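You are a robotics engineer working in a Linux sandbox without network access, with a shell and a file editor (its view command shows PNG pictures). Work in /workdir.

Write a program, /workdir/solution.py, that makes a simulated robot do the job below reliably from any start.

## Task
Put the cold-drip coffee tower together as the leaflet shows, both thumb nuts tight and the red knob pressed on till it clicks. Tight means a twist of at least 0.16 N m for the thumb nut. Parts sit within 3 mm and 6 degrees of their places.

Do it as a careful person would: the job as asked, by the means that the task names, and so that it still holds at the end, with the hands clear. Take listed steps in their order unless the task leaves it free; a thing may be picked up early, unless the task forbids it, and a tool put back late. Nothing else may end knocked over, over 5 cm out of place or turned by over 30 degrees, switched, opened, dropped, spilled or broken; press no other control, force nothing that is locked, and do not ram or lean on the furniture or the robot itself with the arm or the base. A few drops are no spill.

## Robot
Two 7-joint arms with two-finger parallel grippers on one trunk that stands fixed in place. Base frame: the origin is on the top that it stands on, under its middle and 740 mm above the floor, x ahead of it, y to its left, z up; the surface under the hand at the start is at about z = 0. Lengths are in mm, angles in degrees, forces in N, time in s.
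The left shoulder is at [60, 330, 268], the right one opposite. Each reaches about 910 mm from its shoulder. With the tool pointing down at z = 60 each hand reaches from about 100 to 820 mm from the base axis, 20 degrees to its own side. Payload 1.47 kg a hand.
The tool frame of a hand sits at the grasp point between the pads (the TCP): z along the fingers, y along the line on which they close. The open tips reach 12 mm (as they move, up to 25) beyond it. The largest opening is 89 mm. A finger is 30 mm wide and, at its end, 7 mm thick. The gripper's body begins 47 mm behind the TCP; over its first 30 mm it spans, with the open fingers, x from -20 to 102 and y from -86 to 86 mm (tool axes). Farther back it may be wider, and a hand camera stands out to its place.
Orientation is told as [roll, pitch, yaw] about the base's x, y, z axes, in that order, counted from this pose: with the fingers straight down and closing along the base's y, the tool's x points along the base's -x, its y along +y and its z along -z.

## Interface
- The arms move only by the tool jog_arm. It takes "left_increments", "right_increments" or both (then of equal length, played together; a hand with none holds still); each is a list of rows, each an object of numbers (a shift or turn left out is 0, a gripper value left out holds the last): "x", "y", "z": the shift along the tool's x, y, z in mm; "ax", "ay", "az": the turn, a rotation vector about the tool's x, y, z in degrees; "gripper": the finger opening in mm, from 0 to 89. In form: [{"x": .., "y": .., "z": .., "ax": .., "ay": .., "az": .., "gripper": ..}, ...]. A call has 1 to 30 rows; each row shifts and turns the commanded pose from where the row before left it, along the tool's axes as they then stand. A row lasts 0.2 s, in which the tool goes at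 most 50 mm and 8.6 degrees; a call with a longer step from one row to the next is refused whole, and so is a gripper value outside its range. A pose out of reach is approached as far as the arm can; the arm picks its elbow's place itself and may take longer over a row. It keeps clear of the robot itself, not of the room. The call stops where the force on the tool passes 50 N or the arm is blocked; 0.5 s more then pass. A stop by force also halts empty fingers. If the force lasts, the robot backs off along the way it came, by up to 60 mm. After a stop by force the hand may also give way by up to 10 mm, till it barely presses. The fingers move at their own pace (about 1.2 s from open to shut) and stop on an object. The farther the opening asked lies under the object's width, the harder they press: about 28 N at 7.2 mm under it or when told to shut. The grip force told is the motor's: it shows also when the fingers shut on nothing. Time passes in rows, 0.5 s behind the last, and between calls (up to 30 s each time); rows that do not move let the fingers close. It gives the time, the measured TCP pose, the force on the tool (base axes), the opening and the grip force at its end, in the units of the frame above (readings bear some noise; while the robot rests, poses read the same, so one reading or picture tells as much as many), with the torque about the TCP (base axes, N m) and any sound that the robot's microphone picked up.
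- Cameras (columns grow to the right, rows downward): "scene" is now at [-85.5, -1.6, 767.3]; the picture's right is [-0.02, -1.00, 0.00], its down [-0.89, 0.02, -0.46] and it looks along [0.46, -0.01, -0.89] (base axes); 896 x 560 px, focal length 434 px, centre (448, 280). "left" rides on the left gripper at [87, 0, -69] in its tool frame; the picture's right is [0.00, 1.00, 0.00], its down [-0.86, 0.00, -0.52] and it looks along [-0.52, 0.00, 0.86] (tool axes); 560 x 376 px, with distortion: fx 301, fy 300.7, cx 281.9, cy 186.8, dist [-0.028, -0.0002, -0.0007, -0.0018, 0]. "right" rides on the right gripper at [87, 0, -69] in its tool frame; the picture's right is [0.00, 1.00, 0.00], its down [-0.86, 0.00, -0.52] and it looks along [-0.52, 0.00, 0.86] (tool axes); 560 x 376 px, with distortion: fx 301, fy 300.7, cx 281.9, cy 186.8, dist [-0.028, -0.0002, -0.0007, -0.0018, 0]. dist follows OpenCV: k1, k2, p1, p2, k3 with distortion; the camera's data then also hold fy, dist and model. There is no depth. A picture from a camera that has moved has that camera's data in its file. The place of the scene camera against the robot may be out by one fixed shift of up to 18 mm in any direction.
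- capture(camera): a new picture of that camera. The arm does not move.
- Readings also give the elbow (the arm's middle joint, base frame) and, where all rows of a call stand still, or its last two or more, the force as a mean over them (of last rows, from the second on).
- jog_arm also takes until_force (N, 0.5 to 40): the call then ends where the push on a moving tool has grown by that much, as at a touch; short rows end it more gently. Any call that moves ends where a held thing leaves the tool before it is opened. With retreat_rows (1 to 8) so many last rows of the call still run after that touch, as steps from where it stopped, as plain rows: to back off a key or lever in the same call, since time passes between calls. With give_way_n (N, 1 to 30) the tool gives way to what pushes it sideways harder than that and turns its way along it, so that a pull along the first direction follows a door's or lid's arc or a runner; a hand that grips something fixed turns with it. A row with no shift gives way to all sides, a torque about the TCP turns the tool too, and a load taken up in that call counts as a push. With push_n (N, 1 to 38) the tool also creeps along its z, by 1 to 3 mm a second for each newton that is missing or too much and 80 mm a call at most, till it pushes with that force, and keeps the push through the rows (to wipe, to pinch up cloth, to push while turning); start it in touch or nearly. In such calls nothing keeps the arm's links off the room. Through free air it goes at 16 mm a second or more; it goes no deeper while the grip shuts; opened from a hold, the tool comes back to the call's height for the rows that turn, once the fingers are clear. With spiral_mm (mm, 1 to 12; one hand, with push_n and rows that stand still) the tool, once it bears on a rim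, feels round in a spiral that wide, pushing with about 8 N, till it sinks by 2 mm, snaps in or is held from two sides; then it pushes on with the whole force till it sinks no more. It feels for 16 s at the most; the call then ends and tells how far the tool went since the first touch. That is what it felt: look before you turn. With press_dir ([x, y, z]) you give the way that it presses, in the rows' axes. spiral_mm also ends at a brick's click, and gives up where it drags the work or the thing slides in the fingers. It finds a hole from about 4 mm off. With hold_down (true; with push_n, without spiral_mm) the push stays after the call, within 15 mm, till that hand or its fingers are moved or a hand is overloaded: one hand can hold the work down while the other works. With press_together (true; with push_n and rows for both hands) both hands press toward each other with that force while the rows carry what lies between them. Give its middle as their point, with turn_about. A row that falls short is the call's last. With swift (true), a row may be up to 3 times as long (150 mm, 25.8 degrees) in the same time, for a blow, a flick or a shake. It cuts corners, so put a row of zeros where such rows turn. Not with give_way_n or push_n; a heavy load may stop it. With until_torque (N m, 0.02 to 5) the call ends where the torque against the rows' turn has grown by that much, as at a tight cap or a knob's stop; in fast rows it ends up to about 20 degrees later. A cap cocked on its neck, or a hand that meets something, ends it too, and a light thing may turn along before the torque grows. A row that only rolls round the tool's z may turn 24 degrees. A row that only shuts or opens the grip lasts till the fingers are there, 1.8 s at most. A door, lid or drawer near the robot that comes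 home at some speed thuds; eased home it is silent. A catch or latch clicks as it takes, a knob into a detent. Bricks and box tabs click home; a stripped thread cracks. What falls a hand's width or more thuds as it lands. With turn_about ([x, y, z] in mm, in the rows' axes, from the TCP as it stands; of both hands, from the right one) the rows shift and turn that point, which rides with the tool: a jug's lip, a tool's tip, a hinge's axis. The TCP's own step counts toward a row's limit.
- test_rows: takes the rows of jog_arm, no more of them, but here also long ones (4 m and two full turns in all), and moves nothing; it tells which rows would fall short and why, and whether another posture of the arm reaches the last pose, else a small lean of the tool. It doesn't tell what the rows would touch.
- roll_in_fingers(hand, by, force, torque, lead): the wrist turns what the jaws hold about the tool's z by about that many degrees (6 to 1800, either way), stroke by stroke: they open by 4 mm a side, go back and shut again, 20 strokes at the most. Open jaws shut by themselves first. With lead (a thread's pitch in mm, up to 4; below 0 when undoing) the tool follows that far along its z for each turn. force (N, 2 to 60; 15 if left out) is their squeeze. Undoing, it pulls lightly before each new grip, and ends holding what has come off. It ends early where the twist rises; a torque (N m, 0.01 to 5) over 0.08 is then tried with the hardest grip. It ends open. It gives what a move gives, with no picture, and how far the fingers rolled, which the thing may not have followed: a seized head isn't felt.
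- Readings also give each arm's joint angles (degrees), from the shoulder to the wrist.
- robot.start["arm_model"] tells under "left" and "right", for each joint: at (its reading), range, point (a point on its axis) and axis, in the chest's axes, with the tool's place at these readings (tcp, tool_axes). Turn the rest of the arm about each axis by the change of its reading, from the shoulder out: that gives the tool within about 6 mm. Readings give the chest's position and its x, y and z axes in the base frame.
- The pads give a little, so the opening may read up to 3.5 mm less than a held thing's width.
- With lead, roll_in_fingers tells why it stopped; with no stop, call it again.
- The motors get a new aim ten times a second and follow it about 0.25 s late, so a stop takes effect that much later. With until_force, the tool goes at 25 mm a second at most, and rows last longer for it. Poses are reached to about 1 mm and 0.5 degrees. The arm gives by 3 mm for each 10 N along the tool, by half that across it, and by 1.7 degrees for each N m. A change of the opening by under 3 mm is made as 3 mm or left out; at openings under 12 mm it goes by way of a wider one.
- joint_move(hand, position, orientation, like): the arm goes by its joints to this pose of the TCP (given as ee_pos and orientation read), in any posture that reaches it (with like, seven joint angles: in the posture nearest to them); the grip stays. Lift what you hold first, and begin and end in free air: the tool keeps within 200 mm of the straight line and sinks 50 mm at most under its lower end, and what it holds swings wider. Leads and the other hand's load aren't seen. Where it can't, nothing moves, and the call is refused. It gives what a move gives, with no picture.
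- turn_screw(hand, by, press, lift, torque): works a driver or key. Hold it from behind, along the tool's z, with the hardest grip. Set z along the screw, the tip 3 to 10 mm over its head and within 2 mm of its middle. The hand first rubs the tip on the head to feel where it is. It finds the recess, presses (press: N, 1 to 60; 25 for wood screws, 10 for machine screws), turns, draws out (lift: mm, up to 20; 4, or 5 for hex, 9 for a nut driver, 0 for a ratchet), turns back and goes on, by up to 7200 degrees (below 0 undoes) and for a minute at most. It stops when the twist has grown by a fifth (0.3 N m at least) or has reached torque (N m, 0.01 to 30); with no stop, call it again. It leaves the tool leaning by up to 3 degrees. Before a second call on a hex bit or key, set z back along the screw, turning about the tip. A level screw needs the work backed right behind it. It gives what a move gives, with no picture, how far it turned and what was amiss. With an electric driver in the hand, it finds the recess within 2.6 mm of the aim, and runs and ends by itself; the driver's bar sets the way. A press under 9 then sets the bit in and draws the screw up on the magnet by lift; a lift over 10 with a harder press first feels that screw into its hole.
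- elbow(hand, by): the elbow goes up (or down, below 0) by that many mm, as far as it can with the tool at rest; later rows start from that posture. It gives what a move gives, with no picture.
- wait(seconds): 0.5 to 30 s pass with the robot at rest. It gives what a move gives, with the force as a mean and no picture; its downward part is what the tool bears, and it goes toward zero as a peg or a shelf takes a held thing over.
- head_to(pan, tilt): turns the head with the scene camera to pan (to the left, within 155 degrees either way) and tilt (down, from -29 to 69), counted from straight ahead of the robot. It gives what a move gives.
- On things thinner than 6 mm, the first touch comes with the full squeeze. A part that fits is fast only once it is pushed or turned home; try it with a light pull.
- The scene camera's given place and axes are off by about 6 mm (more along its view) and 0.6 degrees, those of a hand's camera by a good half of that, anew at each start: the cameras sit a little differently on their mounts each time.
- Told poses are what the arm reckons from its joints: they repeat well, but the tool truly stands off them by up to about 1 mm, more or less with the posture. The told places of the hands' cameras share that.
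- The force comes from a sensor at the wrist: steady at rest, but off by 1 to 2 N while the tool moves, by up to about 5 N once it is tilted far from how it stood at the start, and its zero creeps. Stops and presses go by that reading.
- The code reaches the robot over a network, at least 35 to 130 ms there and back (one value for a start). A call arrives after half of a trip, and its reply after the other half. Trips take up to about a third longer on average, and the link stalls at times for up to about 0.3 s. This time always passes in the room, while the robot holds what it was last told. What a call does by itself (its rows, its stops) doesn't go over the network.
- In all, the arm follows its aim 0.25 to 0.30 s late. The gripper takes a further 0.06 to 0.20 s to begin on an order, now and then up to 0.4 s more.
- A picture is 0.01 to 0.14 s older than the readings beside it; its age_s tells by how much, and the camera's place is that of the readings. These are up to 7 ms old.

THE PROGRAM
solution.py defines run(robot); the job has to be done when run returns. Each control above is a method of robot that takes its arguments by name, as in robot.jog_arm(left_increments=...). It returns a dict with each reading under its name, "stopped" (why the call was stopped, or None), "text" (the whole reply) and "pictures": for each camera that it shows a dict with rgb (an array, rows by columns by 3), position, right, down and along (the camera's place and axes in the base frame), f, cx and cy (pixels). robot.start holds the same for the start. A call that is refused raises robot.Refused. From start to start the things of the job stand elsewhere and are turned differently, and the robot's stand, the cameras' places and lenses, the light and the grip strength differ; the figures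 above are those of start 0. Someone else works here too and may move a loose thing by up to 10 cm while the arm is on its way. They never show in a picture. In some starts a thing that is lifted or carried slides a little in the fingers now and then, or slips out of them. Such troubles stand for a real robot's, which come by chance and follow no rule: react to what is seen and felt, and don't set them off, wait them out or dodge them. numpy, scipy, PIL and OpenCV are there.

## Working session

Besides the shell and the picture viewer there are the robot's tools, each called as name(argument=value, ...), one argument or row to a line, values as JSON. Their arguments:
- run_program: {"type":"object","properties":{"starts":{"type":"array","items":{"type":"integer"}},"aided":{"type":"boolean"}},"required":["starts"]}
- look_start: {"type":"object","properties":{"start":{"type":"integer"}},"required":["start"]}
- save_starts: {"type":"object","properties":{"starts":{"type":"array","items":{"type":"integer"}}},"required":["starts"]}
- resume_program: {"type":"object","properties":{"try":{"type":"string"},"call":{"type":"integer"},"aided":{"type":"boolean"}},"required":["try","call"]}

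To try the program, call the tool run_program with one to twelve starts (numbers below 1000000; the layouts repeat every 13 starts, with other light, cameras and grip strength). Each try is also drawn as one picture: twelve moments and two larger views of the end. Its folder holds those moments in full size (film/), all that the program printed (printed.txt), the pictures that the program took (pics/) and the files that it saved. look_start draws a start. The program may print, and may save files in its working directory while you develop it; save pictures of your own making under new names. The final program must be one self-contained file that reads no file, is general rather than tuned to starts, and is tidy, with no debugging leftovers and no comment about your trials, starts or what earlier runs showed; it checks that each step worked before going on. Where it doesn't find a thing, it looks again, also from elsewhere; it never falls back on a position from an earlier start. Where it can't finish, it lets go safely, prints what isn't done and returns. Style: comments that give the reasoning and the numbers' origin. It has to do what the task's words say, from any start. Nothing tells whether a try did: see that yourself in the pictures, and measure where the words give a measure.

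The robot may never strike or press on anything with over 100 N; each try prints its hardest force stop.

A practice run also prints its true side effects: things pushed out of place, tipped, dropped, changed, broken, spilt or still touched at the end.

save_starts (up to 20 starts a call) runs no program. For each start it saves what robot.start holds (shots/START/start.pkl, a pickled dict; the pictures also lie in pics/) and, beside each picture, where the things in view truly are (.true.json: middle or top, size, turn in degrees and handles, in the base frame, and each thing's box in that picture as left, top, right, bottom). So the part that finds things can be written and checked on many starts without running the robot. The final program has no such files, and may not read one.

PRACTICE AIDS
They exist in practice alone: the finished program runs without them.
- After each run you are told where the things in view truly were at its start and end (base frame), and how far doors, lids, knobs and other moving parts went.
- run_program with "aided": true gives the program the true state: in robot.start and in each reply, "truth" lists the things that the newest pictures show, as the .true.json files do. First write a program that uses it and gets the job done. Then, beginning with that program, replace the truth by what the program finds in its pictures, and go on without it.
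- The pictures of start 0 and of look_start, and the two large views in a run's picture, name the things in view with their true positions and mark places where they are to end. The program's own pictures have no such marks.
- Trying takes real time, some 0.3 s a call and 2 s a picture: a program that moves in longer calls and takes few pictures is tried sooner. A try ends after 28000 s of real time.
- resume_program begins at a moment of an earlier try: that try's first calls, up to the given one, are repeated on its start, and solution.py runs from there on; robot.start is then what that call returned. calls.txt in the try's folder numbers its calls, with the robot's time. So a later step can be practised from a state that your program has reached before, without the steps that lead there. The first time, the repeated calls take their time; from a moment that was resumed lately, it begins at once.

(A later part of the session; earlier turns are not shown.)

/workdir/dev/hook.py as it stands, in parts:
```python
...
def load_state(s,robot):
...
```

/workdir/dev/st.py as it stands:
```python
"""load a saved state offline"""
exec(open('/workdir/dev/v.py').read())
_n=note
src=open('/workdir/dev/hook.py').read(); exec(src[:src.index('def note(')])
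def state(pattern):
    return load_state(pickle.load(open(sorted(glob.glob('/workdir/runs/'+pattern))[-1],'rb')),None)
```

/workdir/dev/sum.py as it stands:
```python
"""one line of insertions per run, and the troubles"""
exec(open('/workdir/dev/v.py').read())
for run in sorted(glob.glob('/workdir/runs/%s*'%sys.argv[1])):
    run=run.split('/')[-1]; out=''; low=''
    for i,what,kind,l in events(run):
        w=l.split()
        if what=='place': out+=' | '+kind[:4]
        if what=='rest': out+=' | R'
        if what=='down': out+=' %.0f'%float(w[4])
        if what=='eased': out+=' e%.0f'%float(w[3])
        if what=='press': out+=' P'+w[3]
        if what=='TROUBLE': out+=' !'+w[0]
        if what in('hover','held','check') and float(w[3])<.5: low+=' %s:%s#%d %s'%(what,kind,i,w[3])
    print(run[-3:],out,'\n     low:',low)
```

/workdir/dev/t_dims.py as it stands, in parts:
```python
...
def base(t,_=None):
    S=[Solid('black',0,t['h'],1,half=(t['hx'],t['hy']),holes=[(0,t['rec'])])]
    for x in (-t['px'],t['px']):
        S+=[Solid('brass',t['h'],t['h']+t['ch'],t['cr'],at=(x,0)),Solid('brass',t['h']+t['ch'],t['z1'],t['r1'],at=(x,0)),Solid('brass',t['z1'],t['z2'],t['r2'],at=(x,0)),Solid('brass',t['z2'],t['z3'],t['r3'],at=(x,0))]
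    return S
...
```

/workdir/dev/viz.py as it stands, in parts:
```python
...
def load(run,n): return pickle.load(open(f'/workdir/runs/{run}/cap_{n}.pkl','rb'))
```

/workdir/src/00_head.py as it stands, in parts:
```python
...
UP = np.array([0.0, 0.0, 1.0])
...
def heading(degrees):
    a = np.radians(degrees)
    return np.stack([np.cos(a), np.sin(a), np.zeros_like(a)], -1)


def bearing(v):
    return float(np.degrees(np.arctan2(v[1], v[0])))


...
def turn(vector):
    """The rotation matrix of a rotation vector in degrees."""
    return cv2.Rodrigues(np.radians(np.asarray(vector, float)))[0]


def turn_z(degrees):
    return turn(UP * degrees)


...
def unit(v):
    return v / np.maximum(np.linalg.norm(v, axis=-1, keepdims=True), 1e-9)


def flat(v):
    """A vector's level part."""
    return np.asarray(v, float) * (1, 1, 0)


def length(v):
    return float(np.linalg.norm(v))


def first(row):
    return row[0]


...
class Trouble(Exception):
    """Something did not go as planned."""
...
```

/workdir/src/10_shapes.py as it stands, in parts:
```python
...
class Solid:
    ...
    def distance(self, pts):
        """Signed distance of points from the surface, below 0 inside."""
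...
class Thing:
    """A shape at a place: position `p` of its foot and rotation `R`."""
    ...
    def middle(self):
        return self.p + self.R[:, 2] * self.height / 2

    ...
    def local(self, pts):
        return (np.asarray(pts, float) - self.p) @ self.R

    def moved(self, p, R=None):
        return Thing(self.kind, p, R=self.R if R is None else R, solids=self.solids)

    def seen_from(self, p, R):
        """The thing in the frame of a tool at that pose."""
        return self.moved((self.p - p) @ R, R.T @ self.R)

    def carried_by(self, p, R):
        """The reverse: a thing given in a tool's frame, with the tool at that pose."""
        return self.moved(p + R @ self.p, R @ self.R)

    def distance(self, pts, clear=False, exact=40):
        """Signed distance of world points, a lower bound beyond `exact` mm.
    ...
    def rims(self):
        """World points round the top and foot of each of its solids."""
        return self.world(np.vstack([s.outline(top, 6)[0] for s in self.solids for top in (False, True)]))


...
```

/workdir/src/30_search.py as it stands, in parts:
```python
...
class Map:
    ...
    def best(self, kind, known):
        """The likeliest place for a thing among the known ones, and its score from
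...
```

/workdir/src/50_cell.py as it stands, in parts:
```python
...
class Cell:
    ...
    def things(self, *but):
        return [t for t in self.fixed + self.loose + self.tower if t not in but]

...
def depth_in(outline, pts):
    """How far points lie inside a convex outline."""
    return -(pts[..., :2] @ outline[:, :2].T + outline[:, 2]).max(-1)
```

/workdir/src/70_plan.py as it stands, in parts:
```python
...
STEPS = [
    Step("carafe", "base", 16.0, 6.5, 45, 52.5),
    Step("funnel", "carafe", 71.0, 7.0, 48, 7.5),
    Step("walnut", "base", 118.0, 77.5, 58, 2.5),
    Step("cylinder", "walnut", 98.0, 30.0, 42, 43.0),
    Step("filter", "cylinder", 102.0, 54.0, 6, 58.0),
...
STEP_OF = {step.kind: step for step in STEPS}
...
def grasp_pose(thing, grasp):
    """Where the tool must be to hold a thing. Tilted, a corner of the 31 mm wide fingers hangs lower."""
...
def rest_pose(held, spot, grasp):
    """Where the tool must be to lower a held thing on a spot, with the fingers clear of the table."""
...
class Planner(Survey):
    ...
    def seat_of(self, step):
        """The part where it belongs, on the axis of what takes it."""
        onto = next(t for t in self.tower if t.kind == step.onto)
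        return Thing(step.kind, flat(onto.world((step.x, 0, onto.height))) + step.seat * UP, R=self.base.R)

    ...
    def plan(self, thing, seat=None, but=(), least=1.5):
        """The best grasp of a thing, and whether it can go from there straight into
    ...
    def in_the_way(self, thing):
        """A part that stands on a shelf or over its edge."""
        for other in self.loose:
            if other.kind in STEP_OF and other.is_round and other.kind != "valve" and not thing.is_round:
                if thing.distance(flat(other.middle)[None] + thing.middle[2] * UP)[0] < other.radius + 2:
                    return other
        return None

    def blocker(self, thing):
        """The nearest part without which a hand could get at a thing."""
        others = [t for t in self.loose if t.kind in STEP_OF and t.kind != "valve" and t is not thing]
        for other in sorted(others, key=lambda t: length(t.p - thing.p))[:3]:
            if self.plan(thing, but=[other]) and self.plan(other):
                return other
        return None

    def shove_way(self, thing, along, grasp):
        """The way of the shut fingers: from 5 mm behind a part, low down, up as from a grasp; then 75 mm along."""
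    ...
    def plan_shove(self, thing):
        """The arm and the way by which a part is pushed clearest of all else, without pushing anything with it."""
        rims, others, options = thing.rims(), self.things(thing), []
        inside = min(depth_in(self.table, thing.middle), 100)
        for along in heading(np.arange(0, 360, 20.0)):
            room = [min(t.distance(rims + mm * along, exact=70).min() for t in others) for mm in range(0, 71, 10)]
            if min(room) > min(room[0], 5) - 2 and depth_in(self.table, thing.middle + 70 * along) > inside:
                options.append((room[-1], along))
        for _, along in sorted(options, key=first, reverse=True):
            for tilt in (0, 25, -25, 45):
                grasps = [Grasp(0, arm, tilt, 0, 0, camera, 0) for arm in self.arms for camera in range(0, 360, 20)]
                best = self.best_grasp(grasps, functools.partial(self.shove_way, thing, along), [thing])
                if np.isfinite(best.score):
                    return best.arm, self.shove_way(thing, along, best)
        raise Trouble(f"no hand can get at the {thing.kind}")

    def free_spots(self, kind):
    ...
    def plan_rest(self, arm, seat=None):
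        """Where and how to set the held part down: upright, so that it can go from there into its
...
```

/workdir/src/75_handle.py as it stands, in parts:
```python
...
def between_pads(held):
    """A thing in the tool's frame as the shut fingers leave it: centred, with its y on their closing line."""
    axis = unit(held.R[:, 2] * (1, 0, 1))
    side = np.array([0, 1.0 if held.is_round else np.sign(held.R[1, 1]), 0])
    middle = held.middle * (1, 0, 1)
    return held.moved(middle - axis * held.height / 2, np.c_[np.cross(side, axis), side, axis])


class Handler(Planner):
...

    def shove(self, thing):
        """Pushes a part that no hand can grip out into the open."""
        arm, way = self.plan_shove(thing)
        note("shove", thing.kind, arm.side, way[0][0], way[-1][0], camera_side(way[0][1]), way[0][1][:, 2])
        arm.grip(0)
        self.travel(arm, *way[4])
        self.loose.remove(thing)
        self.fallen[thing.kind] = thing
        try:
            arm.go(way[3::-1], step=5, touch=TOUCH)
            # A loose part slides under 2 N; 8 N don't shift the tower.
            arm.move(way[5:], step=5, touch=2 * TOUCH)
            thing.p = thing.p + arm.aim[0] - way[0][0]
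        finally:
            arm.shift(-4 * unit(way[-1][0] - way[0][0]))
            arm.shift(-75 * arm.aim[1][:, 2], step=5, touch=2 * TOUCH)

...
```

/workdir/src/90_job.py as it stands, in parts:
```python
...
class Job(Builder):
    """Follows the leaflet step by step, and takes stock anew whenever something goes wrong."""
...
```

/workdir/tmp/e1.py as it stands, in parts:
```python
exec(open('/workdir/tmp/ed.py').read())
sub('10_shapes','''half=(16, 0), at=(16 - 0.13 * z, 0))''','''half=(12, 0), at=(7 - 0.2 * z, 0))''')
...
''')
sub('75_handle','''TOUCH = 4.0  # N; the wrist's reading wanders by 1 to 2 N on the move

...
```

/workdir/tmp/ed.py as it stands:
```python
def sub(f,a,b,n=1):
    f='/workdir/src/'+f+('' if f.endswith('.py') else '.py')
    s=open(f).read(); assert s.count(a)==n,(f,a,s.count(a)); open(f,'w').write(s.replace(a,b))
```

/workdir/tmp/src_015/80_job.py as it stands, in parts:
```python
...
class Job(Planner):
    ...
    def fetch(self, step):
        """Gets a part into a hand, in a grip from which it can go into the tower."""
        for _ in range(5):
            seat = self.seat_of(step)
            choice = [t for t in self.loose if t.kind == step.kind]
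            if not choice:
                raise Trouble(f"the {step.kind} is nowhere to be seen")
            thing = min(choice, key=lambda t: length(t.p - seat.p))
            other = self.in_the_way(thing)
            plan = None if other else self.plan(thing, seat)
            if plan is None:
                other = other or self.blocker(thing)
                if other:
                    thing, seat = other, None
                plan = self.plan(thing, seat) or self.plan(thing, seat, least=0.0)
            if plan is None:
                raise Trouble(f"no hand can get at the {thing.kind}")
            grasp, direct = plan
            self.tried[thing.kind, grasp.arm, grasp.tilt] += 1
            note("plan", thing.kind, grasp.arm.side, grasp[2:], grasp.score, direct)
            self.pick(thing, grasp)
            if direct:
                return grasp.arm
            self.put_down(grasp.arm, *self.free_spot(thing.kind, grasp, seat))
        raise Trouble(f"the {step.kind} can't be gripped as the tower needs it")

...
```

View /workdir/runs/026_start266/look_059.png

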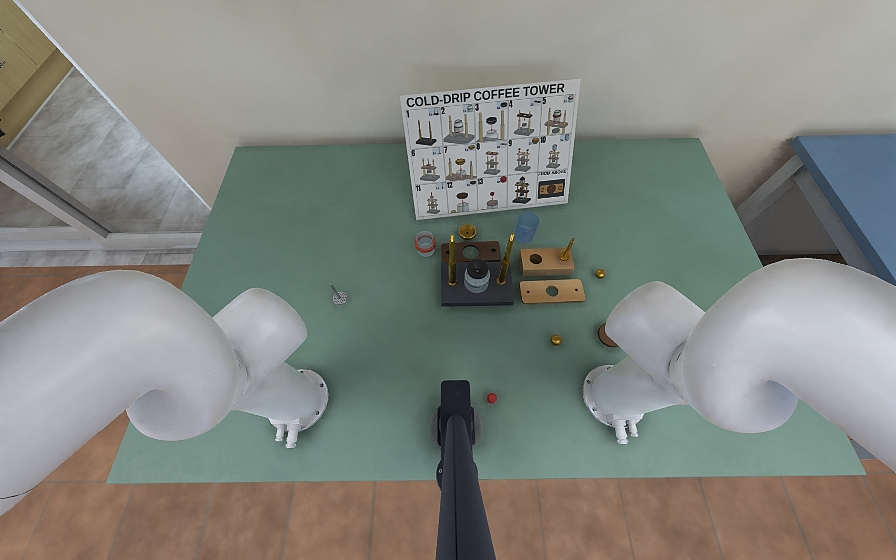

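```bash
cd /workdir; cat src/60_survey.py; grep -c . runs/026_start266/log.txt; tail -3 runs/026_start266/log.txt; python3 dev/sum.py 026 | grep -v "low:" | cut -c1-240
```

```text
# ---------------------------------------------------------------- finding the parts

# Large and plain things come first: once found, they can't be taken for others.
SEARCH_ORDER = ("leaflet", "base", "tank", "walnut", "beech", "holder", "lid", "dish", "funnel",
                "cylinder", "carafe", "filter", "knob", "nut", "nut")
# Poses to look from, in rounds: x, y, z and the camera's side for the left hand,
# mirrored for the right. All lie over the leaflet, which is 265 mm high.
LOOKOUTS = ((), ((190, 50, 330, 0), (520, 220, 420, 0)),
            ((330, 220, 430, 110), (330, 400, 430, -120), (620, 150, 380, -20), (120, 130, 380, -60)))
SOCKET = np.array([40.0, 0.0, 6.0])  # where the valve stands in its holder


def off_by(thing, mm, degrees):
    """How far off a thing may be, for `fit`. One that stands can hardly rise or lean."""
    yaw = 0 if thing.is_round else degrees
    return thing, (mm, mm, 0.4, 0.2, 0.2, yaw) if thing.stands else (1.5, 1.5, 1.5, 2, 2, yaw)


class Survey(Cell):
    """Finds the things on the table, and keeps an eye on them."""

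    def __init__(self, robot):
        super().__init__(robot)
        self.scene_mount = np.zeros(7)

    def look(self, arm):
        return arm.look(self.other(arm).body())

    def overview(self):
        picture = self.link("capture", camera="scene")["pictures"]["scene"]
        view = View(picture, self.arms[0].body() + self.arms[1].body())
        view.correct(self.scene_mount)
        return view

    def look_from(self, arm, poses):
        """Pictures from those of the poses that the hand can get to."""
        views = []
        for p, R in poses:
            if self.way_gap(arm, [(p, R)], arm.skin()) > 10:
                try:
                    self.travel(arm, p, R)
                except Refusal:
                    continue
                views.append(self.look(arm))
        self.park(arm)
        return views

    def outline_table(self, view):
        """The hands keep over the table, for a wall may stand right behind any edge,
        and over the strip in which the arms stand and their elbows swing."""
        green = cv2.morphologyEx((view.odds("table") > 0.6).astype(np.uint8), cv2.MORPH_OPEN, np.ones((7, 7)))
        _, labels, stats, _ = cv2.connectedComponentsWithStats(green)
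        pixels = np.argwhere(labels == 1 + stats[1:, cv2.CC_STAT_AREA].argmax())[::7, ::-1]
        top = view.on_level(pixels, 0)[:, :2]
        self.table = ConvexHull(top).equations
        self.room = ConvexHull(np.vstack([top, list(itertools.product((-400, 400), (-450, 450)))])).equations

    def refine(self, thing, views, reaches=(7, 5, 3, 2, 2)):
        """Fits a standing thing to its edges in the nearest views. Gives the share
        of them that was found, or None if no view shows it."""
        top = thing.p + thing.height * UP
        views = [v for v in views if v.shows(v.project(top), 10) and not v.hidden(top[None], self.things(thing))[0]]
        views = sorted(views, key=lambda v: length(v.eye - top))[:4]
        return fit([off_by(thing, 5, 3)], views, self.things(thing), reaches=reaches)[0] if views else None

    def is_gone(self, thing, views):
        """Whether the bare table shows where a thing was known to stand; through the clear carafe it shows by half."""
        return any(view.share("table", thing, self.things(thing)) > 0.8 for view in views)

    def missing(self, kinds):
        kinds = list(kinds)
        for thing in self.loose + self.tower:
            if thing.kind in kinds:
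                kinds.remove(thing.kind)
        return kinds

    def search(self, kinds, views):
        """Looks for things of these kinds in the pictures, by colour and then by their edges."""
        chart, found = Map(views), []
        for kind in kinds:
            score, thing = chart.best(kind, self.things())
            note("found", kind, score, thing.p, thing.yaw)
            # Clear things score 0.2 to 0.6, the others over 0.4; the arms' white flanges pass for a filter at 0.4.
            if score > (0.5 if kind == "filter" else 0.2):
                self.loose.append(thing)
                found.append(thing)
                if kind == "holder":
                    self.find_valve(thing, views)
        for thing in found:
            shelves = [t for t in self.loose if t.kind in ("walnut", "beech") and thing.is_round]
            thing.p[2] = 10 * any(t.distance(thing.p + 5 * UP[None])[0] < 0 for t in shelves)
        # Until the cameras are trued on the base, the pictures don't agree on edges.
        self.prune([t for t in found if self.tower], views)

    def prune(self, things, views):
        """Forgets those of the things whose edges the pictures don't bear out."""
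        for thing in things:
            found = None if thing.kind == "leaflet" else self.refine(thing, views)
            note("refined", thing.kind, found, thing.p, thing.yaw)
            if found is not None and found < 0.3:
                self.loose.remove(thing)

    def find_valve(self, holder, views):
        """The holder looks alike from both ends, but for the valve in one of them."""
        self.loose = [t for t in self.loose if t.kind != "valve" or not t.stands]
        if self.missing(["valve"]) and "valve" not in self.fallen:
            ends = [holder.moved(holder.p, holder.R @ turn_z(half)) for half in (0, 180)]
            stems = [Thing("stem", end.world(SOCKET), solids=SHAPES["valve"][2:]) for end in ends]
            brass = [sum(view.share("brass", stem, self.things(holder)) for view in views) for stem in stems]
            note("valve", brass)
            holder.R = ends[int(np.argmax(brass))].R
            self.loose.append(Thing("valve", holder.world(SOCKET)))

    def find_leaflet(self, views):
        """It is large and mostly half hidden, so it takes all the pictures to place it."""
        for leaflet in (t for t in self.loose if t.kind == "leaflet"):
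            score, seen = Map(views, leaflet.p[:2], 420).best("leaflet", self.things(leaflet))
            note("leaflet", score, seen.p, seen.yaw)
            if score > 0.3:
                leaflet.p, leaflet.R = seen.p, seen.R

    def rounds(self):
        """Pictures from ever more places."""
        for spots in LOOKOUTS:
            views = []
            for arm, mirror in zip(self.arms, (1, -1)):
                views += self.look_from(arm, [(np.array([x, mirror * y, z], float), tool_axes(mirror * side))
                                              for x, y, z, side in spots])
            yield views if spots else [self.overview()] + [self.look(arm) for arm in self.arms]

    def survey(self, views=()):
        """Brings the stock of standing things up to date, looking from more places
        while one is missing. Gives all the pictures."""
        views = list(views)
        for number, more in enumerate(self.rounds()):
            views += more
            if number == 1:
                self.find_leaflet(views)
                self.loose = [t for t in self.loose if t.kind == "leaflet" or not self.is_gone(t, views)]
                self.prune([t for t in self.loose if t.stands], views)
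            if number >= 1:
                self.search([kind for kind in self.missing(SEARCH_ORDER) if kind not in self.fallen], views)
                if not set(self.missing(SEARCH_ORDER)) - set(self.fallen):
                    break
        return views

    def look_at_base(self, arm, spots):
        """Views from over the base. Each spot is a step back toward the shoulder, a height and a turn of the wrist."""
        out = flat(self.base.p) - arm.shoulder
        over = arm.shoulder + unit(out) * np.clip(length(out), 260, 570)
        return self.look_from(arm, [(over - back * unit(out) + z * UP, tool_axes(bearing(out) + twist))
                                    for back, z, twist in spots])

    def calibrate(self, arm):
        """Finds the hand camera's mount error from views of the tower's base, with the wrist turned all ways."""
        views = self.look_at_base(arm, ((0, 380, -120), (0, 270, -120), (0, 270, -40), (0, 270, 40),
                                        (0, 270, 120), (70, 290, 120)))
        self.tower[0] = Map(views, self.base.p[:2], 200).best("base", self.things(self.base))[1]
        found, = fit([off_by(self.base, 10, 3)], views, mount=arm.mount, reaches=(16, 12, 8, 5, 3, 2, 2))
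        self.move_tower(self.base.moved(self.base.p))
        note("calibrated", arm.side, arm.mount, found, self.base.p, self.base.yaw)
        if found < 0.6:
            raise Trouble(f"the {arm.side} camera doesn't make out the tower's base")
        return views

    def calibrate_scene(self):
        """Trues the scene camera on the base, and gives its picture. It may be 25 mm out, more than
        the fit catches, so the fit starts from the shift that the colours show, and also from none."""
        scene, fits = self.overview(), []
        seen = Map([scene], self.base.p[:2], 200).best("base", self.things(self.base))[1]
        for shift, reach in itertools.product((flat(self.base.p - seen.p), np.zeros(3)), (9, 16)):
            mount = np.r_[shift @ scene.told_axes, np.zeros(4)]
            scene.correct(mount)
            found, = fit([(self.base, np.zeros(6))], [scene], mount=mount, reaches=(reach, 7, 5, 3, 2, 2))
            fits.append((found, mount))
        found, self.scene_mount = max(fits, key=first)
        note("scene", np.array([f for f, _ in fits]), self.scene_mount)
        if found < 0.4:
            raise Trouble("the scene camera doesn't make out the tower's base")
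        scene.correct(self.scene_mount)
        return scene

    def get_bearings(self):
        """Finds the base and the leaflet roughly, trues all cameras on the base, then finds the rest."""
        self.loose, self.tower, self.scene_mount[:] = [], [], 0
        for arm in self.arms:
            arm.mount[:] = 0
            arm.go([(flat(arm.pose[0]) + max(arm.pose[0][2], 400) * UP, arm.pose[1])])
        for arm in self.arms:
            arm.swing(arm.home)
        self.link("head_to", pan=0, tilt=62)
        self.outline_table(self.overview())
        views = []
        for more in self.rounds():
            views += more
            self.search(self.missing(("leaflet", "base")), views)
            if not self.missing(("leaflet", "base")):
                break
        self.tower = [t for t in self.loose if t.kind == "base"]
        if not self.tower:
            raise Trouble("the tower's base is nowhere to be seen")
        self.loose.remove(self.base)
        self.choose_homes()
        views = [view for arm in self.arms for view in self.calibrate(arm)]
        self.find_leaflet(views + [self.calibrate_scene()])
        self.survey(views)
243
1033 #112 located walnut [417.44 -47.1    5.45] 5 1.000265 [416.92 -46.94   5.08] 0.40
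1033 #112 TROUBLE no hand can get at the walnut []
1033 #112 END cpu 440.55
260  | cara 0 | funn -1 | waln 1 | cyli 26 e-1 | R -0 | filt 0 | dish -0 | beec 0 | nut 0 | nut 0 | tank 0 | valv -0 | lid -0 | knob -1 P18 
261  | cara 4 e0 | funn -0 | waln 1 | cyli 27 e-1 | filt -0 | dish -1 | beec !586 | beec 1 | nut 3 e0 | R -0 | nut 1 | tank 0 | valv 0 !1361 | lid 0 | R 0 | knob 10 10 1 P18 
262  | cara 3 e-0 | funn -1 | waln 1 | cyli 28 e-0 | filt -0 | dish -0 | R 1 | beec 1 | nut 1 | nut 4 e-0 | tank 0 | valv -0 | R -1 | lid -0 | knob -0 P18 
263  | cara 0 | funn -1 | waln 1 | cyli 26 e-1 | R -2 | filt -0 | dish 0 | beec 1 | nut 0 | nut 0 | tank 0 | valv -0 | lid -0 | knob -0 P18 
264  | cara 0 | funn -1 !348 | waln 1 | cyli -0 | filt -0 | dish -0 | R 1 | beec 1 | nut 1 | R 0 | nut 0 | tank 0 | valv 0 | lid 4 e-1 | knob -1 P18 P28 
265  | R -0 | cara -0 | R -0 | funn -1 | waln 1 | cyli -0 | filt 0 | dish 0 | beec 1 | nut 1 | R -0 | nut 0 | tank 0 | valv -0 | lid 0 | knob -1 P18 
266  | cara 0 | funn -0 !317 | waln !412 !523 !696 !869 !1033 
267  | cara 4 e-0 | funn -1 | waln 1 | cyli 27 e-0 | filt -0 | dish -0 | beec 1 | nut 1 | nut 0 | tank 0 | valv -0 | lid -0 | knob -0 P18 P28 
268  | cara 0 | funn -0 | R 0 | waln 1 | cyli 27 e-1 | filt 0 | dish -0 | beec 1 | nut 1 | nut 4 e-0 | tank 0 | valv -0 | lid 0 | knob -0 P18 P28 
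269  !166 | cara 0 | funn -0 | waln 1 | cyli 26 e-1 | R -0 | filt -0 | dish -0 | beec 1 | nut 0 | nut 0 | R 0 | tank 0 | valv -0 | lid -0 | knob -0 P18 P28 
270  | cara 0 | funn -1 | R 1 | waln 1 | cyli -1 | R 0 | filt -0 | dish 0 | R 0 | beec 1 | nut 0 | nut 1 | tank 0 | valv -0 !1269 | lid 0 | knob -0 P18 P28 
271  | R 0 | cara 0 | funn -1 | waln 1 | R 0 | cyli -1 | filt -0 | dish 0 | beec 1 | nut 1 | nut 0 | tank 0 | valv 0 | lid -0 | knob -0 P18 
```

```bash
cd /workdir; cat > tmp/t13.py <<'E'
exec(open('/workdir/dev/st.py').read())
j=state('026_start266/state_02t5*')
print([(t.kind,t.p.round(0)) for t in j.loose if t.kind in('walnut','dish','cylinder','tank')])
w=[t for t in j.loose if t.kind=='walnut'][0]
full=list(j.loose)
for gone in ([],['dish'],['cylinder'],['dish','cylinder'],['dish','cylinder','tank']):
    j.loose=[t for t in full if t.kind not in gone]; t0=time.time()
    p=j.plan(w,j.seat_of(STEPS[2])) or j.plan(w,j.seat_of(STEPS[2]),least=0.0)
    t1=time.time()
    try: a,way=j.plan_shove(w); s=(a.side,way[0][0],way[-1][0],way[0][1][:,2])
    except Trouble as e: s=str(e)
    print(gone,p and (p[0][2:],p[0].score),s,'%.0f %.0f s'%(t1-t0,time.time()-t1))
j.loose=full
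for t in sorted([t for t in full if t.kind in STEP_OF and t is not w],key=lambda t:w.distance(t.rims(),exact=200).min())[:4]:
    p=j.plan(t); print(t.kind,w.distance(t.rims(),exact=200).min(),p and (p[0][2:],p[0].score))
E
timeout 550 python3 tmp/t13.py
```

```text
[('tank', array([ 461., -186.,    0.])), ('dish', array([478., -41.,   0.])), ('cylinder', array([428.,  67.,   1.])), ('walnut', array([417., -47.,   0.]))]
[] None no hand can get at the walnut 10 0 s
['dish'] None ('right', array([419.22, -54.85,  31.66]), array([489.7 , -80.5 ,  31.66]), array([-0.21,  0.37, -0.91])) 10 1 s
['cylinder'] None no hand can get at the walnut 10 0 s
['dish', 'cylinder'] None ('left', array([417.17, -39.39,  31.66]), array([454.67,  25.56,  31.66]), array([-0.07, -0.42, -0.91])) 10 1 s
['dish', 'cylinder', 'tank'] None ('left', array([417.17, -39.39,  31.66]), array([454.67,  25.56,  31.66]), array([-0.07, -0.42, -0.91])) 10 1 s
dish 9.663188444749608 ((0, 0, 46, np.float64(180.0), 66), 7.941771572985842)
cylinder 17.624013461794505 ((0, 0, 42, np.float64(320.0), 62), 9.78738229587794)
tank 41.2047273943271 ((0, 0, 56, np.float64(20.0), 76), 9.966805484601245)
beech 78.9923835798517 None
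```

```bash
cd /workdir; cat > tmp/e28.py <<'E'
exec(open('/workdir/tmp/ed.py').read())
sub('70_plan','''    def blocker(self, thing):
        """The nearest part without which a hand could get at a thing."""
        others = [t for t in self.loose if t.kind in STEP_OF and t.kind != "valve" and t is not thing]
        for other in sorted(others, key=lambda t: length(t.p - thing.p))[:3]:
            if self.plan(thing, but=[other]) and self.plan(other):
                return other
        return None
''','''    def neighbours(self, thing):
        """The parts within a hand's half width of a thing that could be set down elsewhere, the nearest first."""
        others = [t for t in self.loose if t.kind in STEP_OF and t.kind != "valve" and t is not thing]
        gaps = [(thing.distance(t.rims(), exact=200).min(), t) for t in others]
        return [other for gap, other in sorted(gaps, key=first) if gap < 115]

    def blocker(self, thing):
        """The nearest part without which a hand could get at a thing."""
        for other in self.neighbours(thing)[:3]:
            if self.plan(thing, but=[other]) and self.plan(other):
                return other
        return None

    def plan_room(self, thing):
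        """For a part that is hemmed in on all sides: the nearest neighbour that a hand can take away, and how."""
        for other in self.neighbours(thing):
            plan = not self.in_the_way(other) and (self.plan(other) or self.plan(other, least=0.0))
            if plan:
                return other, plan
        raise Trouble(f"no hand can get at the {thing.kind}")
''')
sub('70_plan','''                    return best.arm, self.shove_way(thing, along, best)
        raise Trouble(f"no hand can get at the {thing.kind}")
''','''                    return best.arm, self.shove_way(thing, along, best)
        return None
''')
sub('70_plan','''        """The arm and the way by which a part is pushed clearest of all else, without pushing anything with it."""
''','''        """The arm and the way by which a part is pushed clearest of all else, without pushing
        anything with it; None if there is none."""
''')
sub('75_handle','''    def shove(self, thing):
        """Pushes a part that no hand can grip out into the open."""
        arm, way = self.plan_shove(thing)
''','''    def shove(self, thing, arm, way):
        """Pushes a part that no hand can grip out into the open."""
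''')
sub('75_handle','''        if plan is None:
            self.tried[thing.kind] += 1
            self.shove(thing)
            return None
''','''        if plan is None:
            push = self.plan_shove(thing)
            if push:
                self.tried[thing.kind] += 1
                self.shove(thing, *push)
                return None
            thing, plan = self.plan_room(thing)
            self.wanted, seat = thing, None
''')
E
python3 tmp/e28.py; nproc; free -g | head -2; ls dev tmp/*.py | head -80; ls runs/026_start2{60,61,62,63,64,65,66,67,68,69,70,71}/state_07_* runs/02[3-5]*/state_07_* | wc -l; cat src/35_locate.py | sed -n 1,170p
```

```text
2
               total        used        free      shared  buff/cache   available
Mem:               3           0           3           0           0           3
tmp/20_old.py
tmp/50_job_old.py
tmp/a.py
tmp/b.py
tmp/e1.py
tmp/e2.py
tmp/e26.py
tmp/e27.py
tmp/e28.py
tmp/e3.py
tmp/e4.py
tmp/e5.py
tmp/ed.py
tmp/exp.py
tmp/plans.py
tmp/t1.py
tmp/t10.py
tmp/t11.py
tmp/t12.py
tmp/t13.py
tmp/t2.py
tmp/t3.py
tmp/t4.py
tmp/t5.py
tmp/t6.py
tmp/t7.py
tmp/t8.py
tmp/t9.py
tmp/w.py
tmp/x.py

dev:
base.py
colstat.py
ends.py
hook.py
lg.sh
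maps.py
show.py
st.py
strip.py
sum.py
t_cal.py
t_dims.py
t_held.py
t_hover.py
t_loc.py
t_locs.py
t_nut.py
t_onto.py
t_parts.py
t_pin.py
t_plan.py
t_search.py
t_sl2.py
t_slides.py
times.py
v.py
viz.py
wire.py
x_drop.py
x_ins.py
x_self.py
27


# ---------------------------------------------------------------- search in any pose

def main_colours(kind):
    """The steel filter is white only from above; on its side it mirrors the table and its own shadow."""
    return {"valve": ("brass",), "filter": ("white", "glass", "black")}.get(kind) or CUTS[kind][0][:1]


def flipped(thing):
    """The thing turned end over end about its middle."""
    return thing.moved(thing.world((0, 0, thing.height)), thing.R @ turn((180, 0, 0)))


class Space:
    """Pictures laid over each other in a box of cells, to find a part that has fallen
    and may lie in any way. Each cell gets a vote on its colour and one on an edge."""

    def __init__(self, kind, views, known, low, high, cell):
        self.kind, self.low, self.cell = kind, np.array(low, float), cell
        grid = np.stack(np.meshgrid(*(np.arange(a, b, cell) for a, b in zip(low, high)), indexing="ij"), -1)
        self.shape, self.grid = np.array(grid.shape[:3]), grid.reshape(-1, 3)
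        colours = main_colours(kind)
        filled, alike, opaque = np.zeros((3, len(self.grid)), bool)
        # The leaflet and the robot are known too roughly for more than blanking them out.
        large = [thing for thing in known if thing.height > 250]
        self.afloat = self.grid[:, 2].copy()  # how far each cell is from anything to rest on
        for thing in (t for t in known if t not in large):
            gaps = thing.distance(self.grid, exact=cell)
            self.afloat = np.minimum(self.afloat, gaps)
            near = np.flatnonzero(gaps < cell / 3)
            for solid in thing.solids:
                inside = near[solid.distance(thing.local(self.grid[near])) < cell / 3]
                filled[inside], alike[inside] = True, solid.colour in colours
                opaque[inside] = solid.colour not in SEE_THROUGH
        votes = sum(self.votes(view, colours, filled, alike, opaque, large) for view in views)
        self.colour, self.edge = votes[0] / (votes[1] + 0.5), votes[2] / (votes[3] + 0.5)
        self.colour[(self.grid[:, 2] < -1) | (opaque & (self.grid[:, 2] > 0))] = -0.7

        rng, thing = np.random.default_rng(0), Thing(kind, (0, 0, 0))
        body = []
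        for solid in thing.solids:
            pts, normals = solid.outline(False, 4)
            if solid.colour in colours:
                body += [pts - 1.2 * normals + rise * UP for rise in np.arange(1, solid.z1 - solid.z0, 3)]
        self.body, self.rims = rng.choice(np.vstack(body), 80), rng.choice(thing.rims(), 80)

    def votes(self, view, colours, filled, alike, opaque, large):
        """One view's votes on colour and edges, each with a 1 where it has a say. It has none on
        cells behind known things, and none on the colour of cells in front of one of that colour."""
        px, depth = view.project(self.grid), (self.grid - view.eye) @ view.axes[:, 2]
        shown = view.shows(px) & (depth > 20)
        column, row = np.clip(px.round().astype(int), 0, view.size - 1).T
        patch = row // 4 * view.size[0] + column // 4
        # Painted from far to near, so the nearest known cell stays in each patch of 4 pixels.
        order = np.flatnonzero(filled & shown)
        order = order[np.argsort(-depth[order])]
        wall, same = np.full(patch.max() + 1, np.inf), np.zeros(patch.max() + 1, bool)
        same[patch[order]] = alike[order]
        wall[patch[order[opaque[order]]]] = depth[order[opaque[order]]]
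        seen = shown & (depth < wall[patch] + self.cell) & (view.cover(large + view.near)[row, column] == 0)
        says = seen & ~same[patch]
        slope = np.dstack([cv2.Scharr(view.balanced(), cv2.CV_32F, *way) / 16 for way in ((1, 0), (0, 1))])
        edges = cv2.GaussianBlur(np.clip(np.linalg.norm(slope, axis=2) / 20 - 0.25, 0, 1), (0, 0), 1.2)
        odds = sum(map(view.odds, colours))
        return np.array([says * (2 * odds[row, column] - 1), says, seen * edges[row, column], seen])

    def at(self, values, pts, p, R, outside=-0.7):
        """The cells' values at these points of the part, for each of many poses."""
        cells = np.rint((pts @ R.transpose(0, 2, 1) + p[:, None] - self.low) / self.cell).astype(int)
        inside = ((cells >= 0) & (cells < self.shape)).all(-1)
        index = np.ravel_multi_index(np.moveaxis(cells, -1, 0), self.shape, mode="clip")
        return np.where(inside, values[index], outside)

    def score(self, p, R):
        afloat = np.clip(self.at(self.afloat, self.rims, p, R, 100).min(1) - 8, 0, 30) / 30
        return self.at(self.colour, self.body, p, R).mean(1) + self.at(self.edge, self.rims, p, R).mean(1) - afloat

    def poses(self, count):
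        """The best distinct poses: many random ones are tried, and the best of them improved by small random steps."""
        rng, n = np.random.default_rng(0), 60000
        odds = np.exp(6 * self.colour)
        anchors = self.grid[rng.choice(len(odds), n, p=odds / odds.sum())]
        # Most parts come to rest upright, upside down or on their side.
        leans = np.where(rng.random(n) < 0.3, rng.uniform(0, 180, n), rng.choice((0, 0, 90, 180), n))
        angles = np.c_[rng.uniform(0, 360, n), leans, rng.uniform(0, 360, n)]
        R = Rotation.from_euler("ZYZ", angles, degrees=True).as_matrix()
        p = anchors - np.einsum("nij,nj->ni", R, rng.choice(self.body, n))
        best = np.argsort(-np.concatenate(list(map(self.score, np.split(p, 12), np.split(R, 12)))))[:250]
        p, R, rows = p[best], R[best], np.arange(250)
        middle = self.body.mean(0)
        for size in np.geomspace(1.5, 0.3, 14):
            # The first of the 24 steps from each pose is none.
            steps = rng.normal(size=(250, 24, 6)) * size * (np.arange(24) > 0)[:, None]
            turned = Rotation.from_rotvec(8 * steps[..., :3].reshape(-1, 3), degrees=True).as_matrix() @ np.repeat(R, 24, 0)
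            moved = np.repeat(p + R @ middle, 24, 0) + self.cell * steps[..., 3:].reshape(-1, 3) - turned @ middle
            best = 24 * rows + self.score(moved, turned).reshape(250, 24).argmax(1)
            p, R = moved[best], turned[best]
        things = []
        for k in np.argsort(-self.score(p, R)):
            thing = Thing(self.kind, p[k], R=R[k])
            if all(length(t.middle - thing.middle) > 3 * self.cell or abs(t.R[:, 2] @ R[k][:, 2]) < 0.9 for t in things):
                things.append(thing)
        return things[:count]


def resting(thing, known):
    """The ways in which a round part could rest where it is: upright and on its head,
    on whatever is under it, and on its side, pointing every 24 degrees."""
    plumb = flat(thing.middle) + np.arange(thing.middle[2], 0, -0.2)[:, None] * UP
    floor = plumb[np.min([t.distance(plumb) for t in known if t.kind != "leaflet"], axis=0) < 0, 2].max(initial=0)
    upright = Thing(thing.kind, flat(thing.middle) + floor * UP)
    turns = [turn_z(way) @ turn((0, 90, 0)) for way in range(0, 360, 24)]
    return [upright, flipped(upright)], [thing.moved(thing.middle - R[:, 2] * thing.height / 2, R) for R in turns]


def can_stay(thing, known):
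    """Whether a part could keep that pose. It can't be in the leaflet or the robot; and unless
    it touches something, it must be on the table with its middle lower than a tip of 12 degrees would take it."""
    rims = thing.rims()
    gaps = [(t.distance(rims).min(), t.height > 250) for t in known]
    if any(large and gap < -13 for gap, large in gaps):
        return False
    heights = [-((rims - thing.middle) @ turn(tip)[2]).min() for tip in 12 * heading(np.arange(0, 360, 45))]
    return min(gaps)[0] < 5 or abs(rims[:, 2].min()) < 4 and min(heights) > thing.middle[2] - rims[:, 2].min() - 1.5


def hollow(thing, views, known):
    """Nut and knob look nearly alike from both ends, but for the blind hole in the foot.
    Above 0 if the foot is dark in its middle, below 0 if not, and 0 if no view shows it."""
    spots = thing.world(np.vstack([np.zeros(3), 5.5 * heading(np.arange(0, 360, 45))]))
    dark = []
    for view in views:
        px = view.project(spots)
        if unit(thing.p - view.eye) @ thing.R[:, 2] > 0.4 and view.shows(px).all() and not view.hidden(spots[:1], known)[0]:
            light = np.log(view.sample(cv2.GaussianBlur(view.balanced(), (0, 0), 0.7), px[None])[0] + 6).mean(1)
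            dark.append(np.median(light[1:]) - light[0])
    # The hole is darker than the face round it by 0.6 in log brightness, and a dome by none.
    return float(np.clip(np.mean(dark) - 0.25, -0.15, 0.15)) if dark else 0.0


def locate(kind, views, known, spot, guesses):
    """The pose of a fallen part near a spot that the views bear out best, and a score for it."""
    space = Space(kind, views, known, flat(spot) - (135, 135, 3), spot + (135, 135, 110), 3.0)

    def judged(things, spread=(4, 4, 4, 8, 8), credit=0.0):
        for thing in things:
            free = [(thing, spread + (0 if thing.is_round else 5,))]
            found, = fit(free, views, known, reaches=(9, 6, 4, 3, 2, 2), least=100)
            if kind in BLIND:
                found += hollow(thing, views, known) - hollow(flipped(thing), views, known)
            colour = space.at(space.colour, space.body, thing.p[None], thing.R[None]).mean()
            note("  pose", found, colour, thing.middle, thing.lean, can_stay(thing, known))
            yield found + colour / 3 + credit - 0.3 * (not can_stay(thing, known)), thing

    poses = space.poses(3)
    best = max(judged(poses + [flipped(t) for t in poses if t.is_round]), key=first)
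    # A pose that is free to lean and rise fits some edges by chance, hence the credit for those that aren't.
    if kind in CUTS:
        guesses = guesses + [Map(views, spot[:2], 135).best(kind, known)[1]]
    results = [best, *judged(guesses, (2, 2, 2, 1, 1), 0.05)]
    if best[1].is_round:
        level, lying = resting(best[1], known)
        results += [*judged(level, (4, 4, 0.3, 0.2, 0.2), 0.05), *judged(lying)]
    # The best may not have come to rest in its fit yet, or have taken one edge for the next.
    best = max(results, key=first)
    nudges = np.vstack([np.zeros(3), 4 * np.eye(3), -4 * np.eye(3)])
    return max(best, *judged([best[1].moved(p) for p in best[1].world(nudges)]), key=first)ls: cannot access 'runs/026_start266/state_07_*': No such file or directory
```

```bash
cd /workdir; cat > dev/t_dead.py <<'E'
"""drop the step's part near the tower, and play the planner through with ideal outcomes"""
exec(open('/workdir/dev/st.py').read())
seed,count=int(sys.argv[1]),int(sys.argv[2])
files=sorted(f for f in glob.glob('/workdir/runs/02[4-6]*/state_[01][0-9]_*'))
def pick(self,thing,grasp):
    arm=grasp.arm; self.pose_=grasp_pose(thing,grasp)
    arm.held,arm.grasp=between_pads(thing.seen_from(*self.pose_)),grasp; self.loose.remove(thing); self.ops.append('%s(%s %.0f s%.0f)'%(thing.kind,arm.side[0],grasp.tilt,grasp.score))
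def put_down(self,arm,seat=None):
    spot,grasp=self.plan_rest(arm,seat); part=arm.held.carried_by(*rest_pose(arm.held,spot,grasp)); arm.held=None
    if part.lean<25 or not part.is_round: part=Thing(part.kind,spot,part.yaw)
    elif part.lean<140: part=lay(part.kind,spot,'side',bearing(part.R[:,2]))
    self.loose.append(part); self.ops.append('R%.0f'%part.lean)
def shove(self,thing,arm,way):
    thing.p=thing.p+unit(way[-1][0]-way[0][0])*70; self.ops.append('shove')
Job.pick,Job.put_down,Job.shove=pick,put_down,shove
def lay(kind,spot,how,yaw):
    t=Thing(kind,(0,0,0),yaw)
    if how!='up':
        leans=[180] if how=='head' else np.arange(60,121,2.)
        def high(l):
            u=t.moved(t.p,turn_z(yaw)@turn((0,l,0))); return u.middle[2]-u.rims()[:,2].min()
        t=t.moved(t.p,turn_z(yaw)@turn((0,min(leans,key=high),0)))
    t.p=t.p+flat(spot-t.middle)+(spot[2]-t.rims()[:,2].min())*UP
    return t
for n in range(seed,seed+count):
    rng=np.random.default_rng(n); f=files[rng.integers(len(files))]
    j=load_state(pickle.load(open(f,'rb')),None); step=STEPS[j.done]; j.ops=[]
    for a in j.arms: a.held=None
    mine=[t for t in j.loose if t.kind==step.kind]
    if not mine: continue
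    j.loose=[t for t in j.loose if t.kind!=step.kind]
    how='up' if step.kind in('walnut','beech') else 'side' if step.kind=='valve' else rng.choice(['up','side','side']) if step.kind in('filter',) else rng.choice(['up','side','head']) if step.kind in ('carafe','cylinder','tank','nut','knob') else rng.choice(['up','up','head'])
    for k in range(999):
        spot=flat(j.base.p)+heading(rng.uniform(0,360))*rng.uniform(30,190 if n%3 else 330)
        if j.base.distance(spot[None]+10*UP)[0]<-4: spot[2]=22.4
        t=lay(step.kind,spot,how,rng.uniform(0,360))
        pts=np.vstack([t.rims(),t.middle])+.5*UP
        if min(o.distance(pts).min() for o in j.things())>.2 and min(t.distance(o.rims()).min() for o in j.loose)>0 and depth_in(j.table,spot)>30: break
    j.loose.append(t); t0=time.time(); res='LIMIT'; where=j.base.local(t.middle).round(); at=t.middle.round()
    try:
        while sum(j.tried.values())<12:
            if j.fetch(step): res='ok'; break
    except Trouble as e: res='DEAD '+str(e)
    print(n,f.split('/')[-2][-3:],step.kind,how,at,where,res,' '.join(j.ops),'%.0fs'%(time.time()-t0),flush=True)
E
export OMP_NUM_THREADS=1 OPENBLAS_NUM_THREADS=1; (timeout 560 python3 dev/t_dead.py 0 100 > tmp/dead0.txt 2>&1 &  timeout 560 python3 dev/t_dead.py 1000 100 > tmp/dead1.txt 2>&1; wait); cat tmp/dead0.txt tmp/dead1.txt | wc -l; cat tmp/dead0.txt tmp/dead1.txt | grep -v " ok " | cut -c1-230; cat tmp/dead0.txt tmp/dead1.txt | grep " ok " | awk 'NF>22' | cut -c1-230
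```

```text
75
26 268 filter side [363. -94.  10.] [-108.  -47.   10.] DEAD no hand can get at the filter beech(l 0 s9) R0 16s
36 251 nut up [-19. 263.   9.] [ 256. -153.    9.] DEAD no hand can get at the nut  13s
39 271 filter side [268. 167.  33.] [65. 29. 33.] LIMIT shove shove shove shove shove shove shove shove shove shove shove shove 70s
1029 256 filter side [310. -40.  33.] [-44.  -9.  33.] LIMIT beech(l 0 s9) R0 knob(r -15 s10) R0 knob(l 0 s10) R0 knob(l 0 s10) R0 knob(r 0 s10) R0 knob(r 0 s10) R0 knob(l -15 s10) R0 knob(l -15 s10) R0 knob(r -15 s10) R0 knob(l 1
4 263 knob head [315.  57.   8.] [-117.  145.    8.] ok knob(r -40 s10) R90 knob(r -30 s10) R0 knob(r 0 s10) 7s
13 269 filter side [450.  84.  10.] [  41. -177.   10.] ok filter(l -15 s9) R102 filter(l -15 s10) R102 filter(r -15 s8) R102 filter(r -30 s9) R0 filter(l 0 s10) 14s
17 264 dish head [283. 187.   8.] [ -53. -107.    7.] ok dish(l -40 s8) R60 dish(l 0 s9) R0 dish(l 0 s10) 15s
18 269 filter side [485. -38.  10.] [ -86. -180.   10.] ok filter(r 42 s9) R102 filter(l -40 s9) R0 filter(l 0 s10) 5s
23 227 nut head [290. -97.  31.] [-39.  32.  31.] ok nut(r 62 s2) R90 nut(l -30 s8) R0 nut(l 0 s10) 236s
27 225 funnel head [462. -25.   9.] [-252.   89.    8.] ok funnel(r -40 s8) R60 funnel(r 0 s9) R0 funnel(r 0 s10) 15s
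37 246 tank head [365.  26.  61.] [-38. -46.  61.] ok tank(r -40 s10) R90 tank(r -15 s8) R90 tank(l -30 s9) R0 tank(l 0 s10) 40s
1000 247 knob side [266. -42.  10.] [-83. -65.  10.] ok shove knob(r 15 s9) R90 knob(r -15 s6) R90 knob(r -15 s9) R90 knob(r 0 s9) R90 knob(r 0 s10) R90 knob(l 0 s8) R90 knob(l -30 s9) R0 knob(l 0 s10) 28s
1002 260 nut side [191. 220.  11.] [-161.  197.   11.] ok shove nut(l 15 s7) R90 nut(r -15 s9) R90 nut(r -15 s9) R90 nut(l -15 s4) R90 nut(l -30 s9) R0 nut(r 0 s10) 16s
1013 246 cylinder head [432.  69.  29.] [ -76. -115.   29.] ok cylinder(r -40 s9) R80 cylinder(l -15 s8) R0 cylinder(l 0 s10) 15s
1015 256 nut side [186. -83.  11.] [-54. 121.  11.] ok nut(l 15 s4) R90 nut(r 42 s8) R0 nut(l 0 s10) 11s
1017 271 nut head [ 477. -105.    9.] [-189.  261.    9.] ok nut(r -40 s8) R90 nut(r -15 s9) R90 nut(r -15 s10) R90 nut(l -15 s9) R90 nut(l -30 s7) R0 nut(l 0 s10) 17s
1018 269 cylinder side [154. -25.  25.] [ 11. 138.  25.] ok cylinder(r 0 s9) R80 cylinder(r -15 s9) R0 cylinder(l 0 s10) 3s
1021 247 carafe side [514. 112.  29.] [164.  94.  29.] ok carafe(r -15 s1) R90 carafe(l -30 s9) R0 carafe(l 0 s9) 5s
1025 264 cylinder head [182.  46.  51.] [35. 44. 51.] ok cylinder(l -40 s0) R80 cylinder(l -15 s9) R0 cylinder(l 0 s10) 54s
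1028 260 carafe head [245. 111.  31.] [-105.   89.   31.] ok carafe(r -40 s10) R90 carafe(r -30 s9) R0 carafe(l 0 s9) 16s
1031 269 filter side [419. -42.  10.] [ -73. -115.   10.] ok filter(l -15 s2) R102 filter(l -15 s10) R102 filter(r -15 s8) R102 filter(r -30 s9) R0 filter(l 0 s10) 13s
1032 252 nut head [372. 517.   9.] [326. -44.   9.] ok nut(l -40 s10) R90 nut(l -30 s10) R0 nut(l 0 s10) 10s
```

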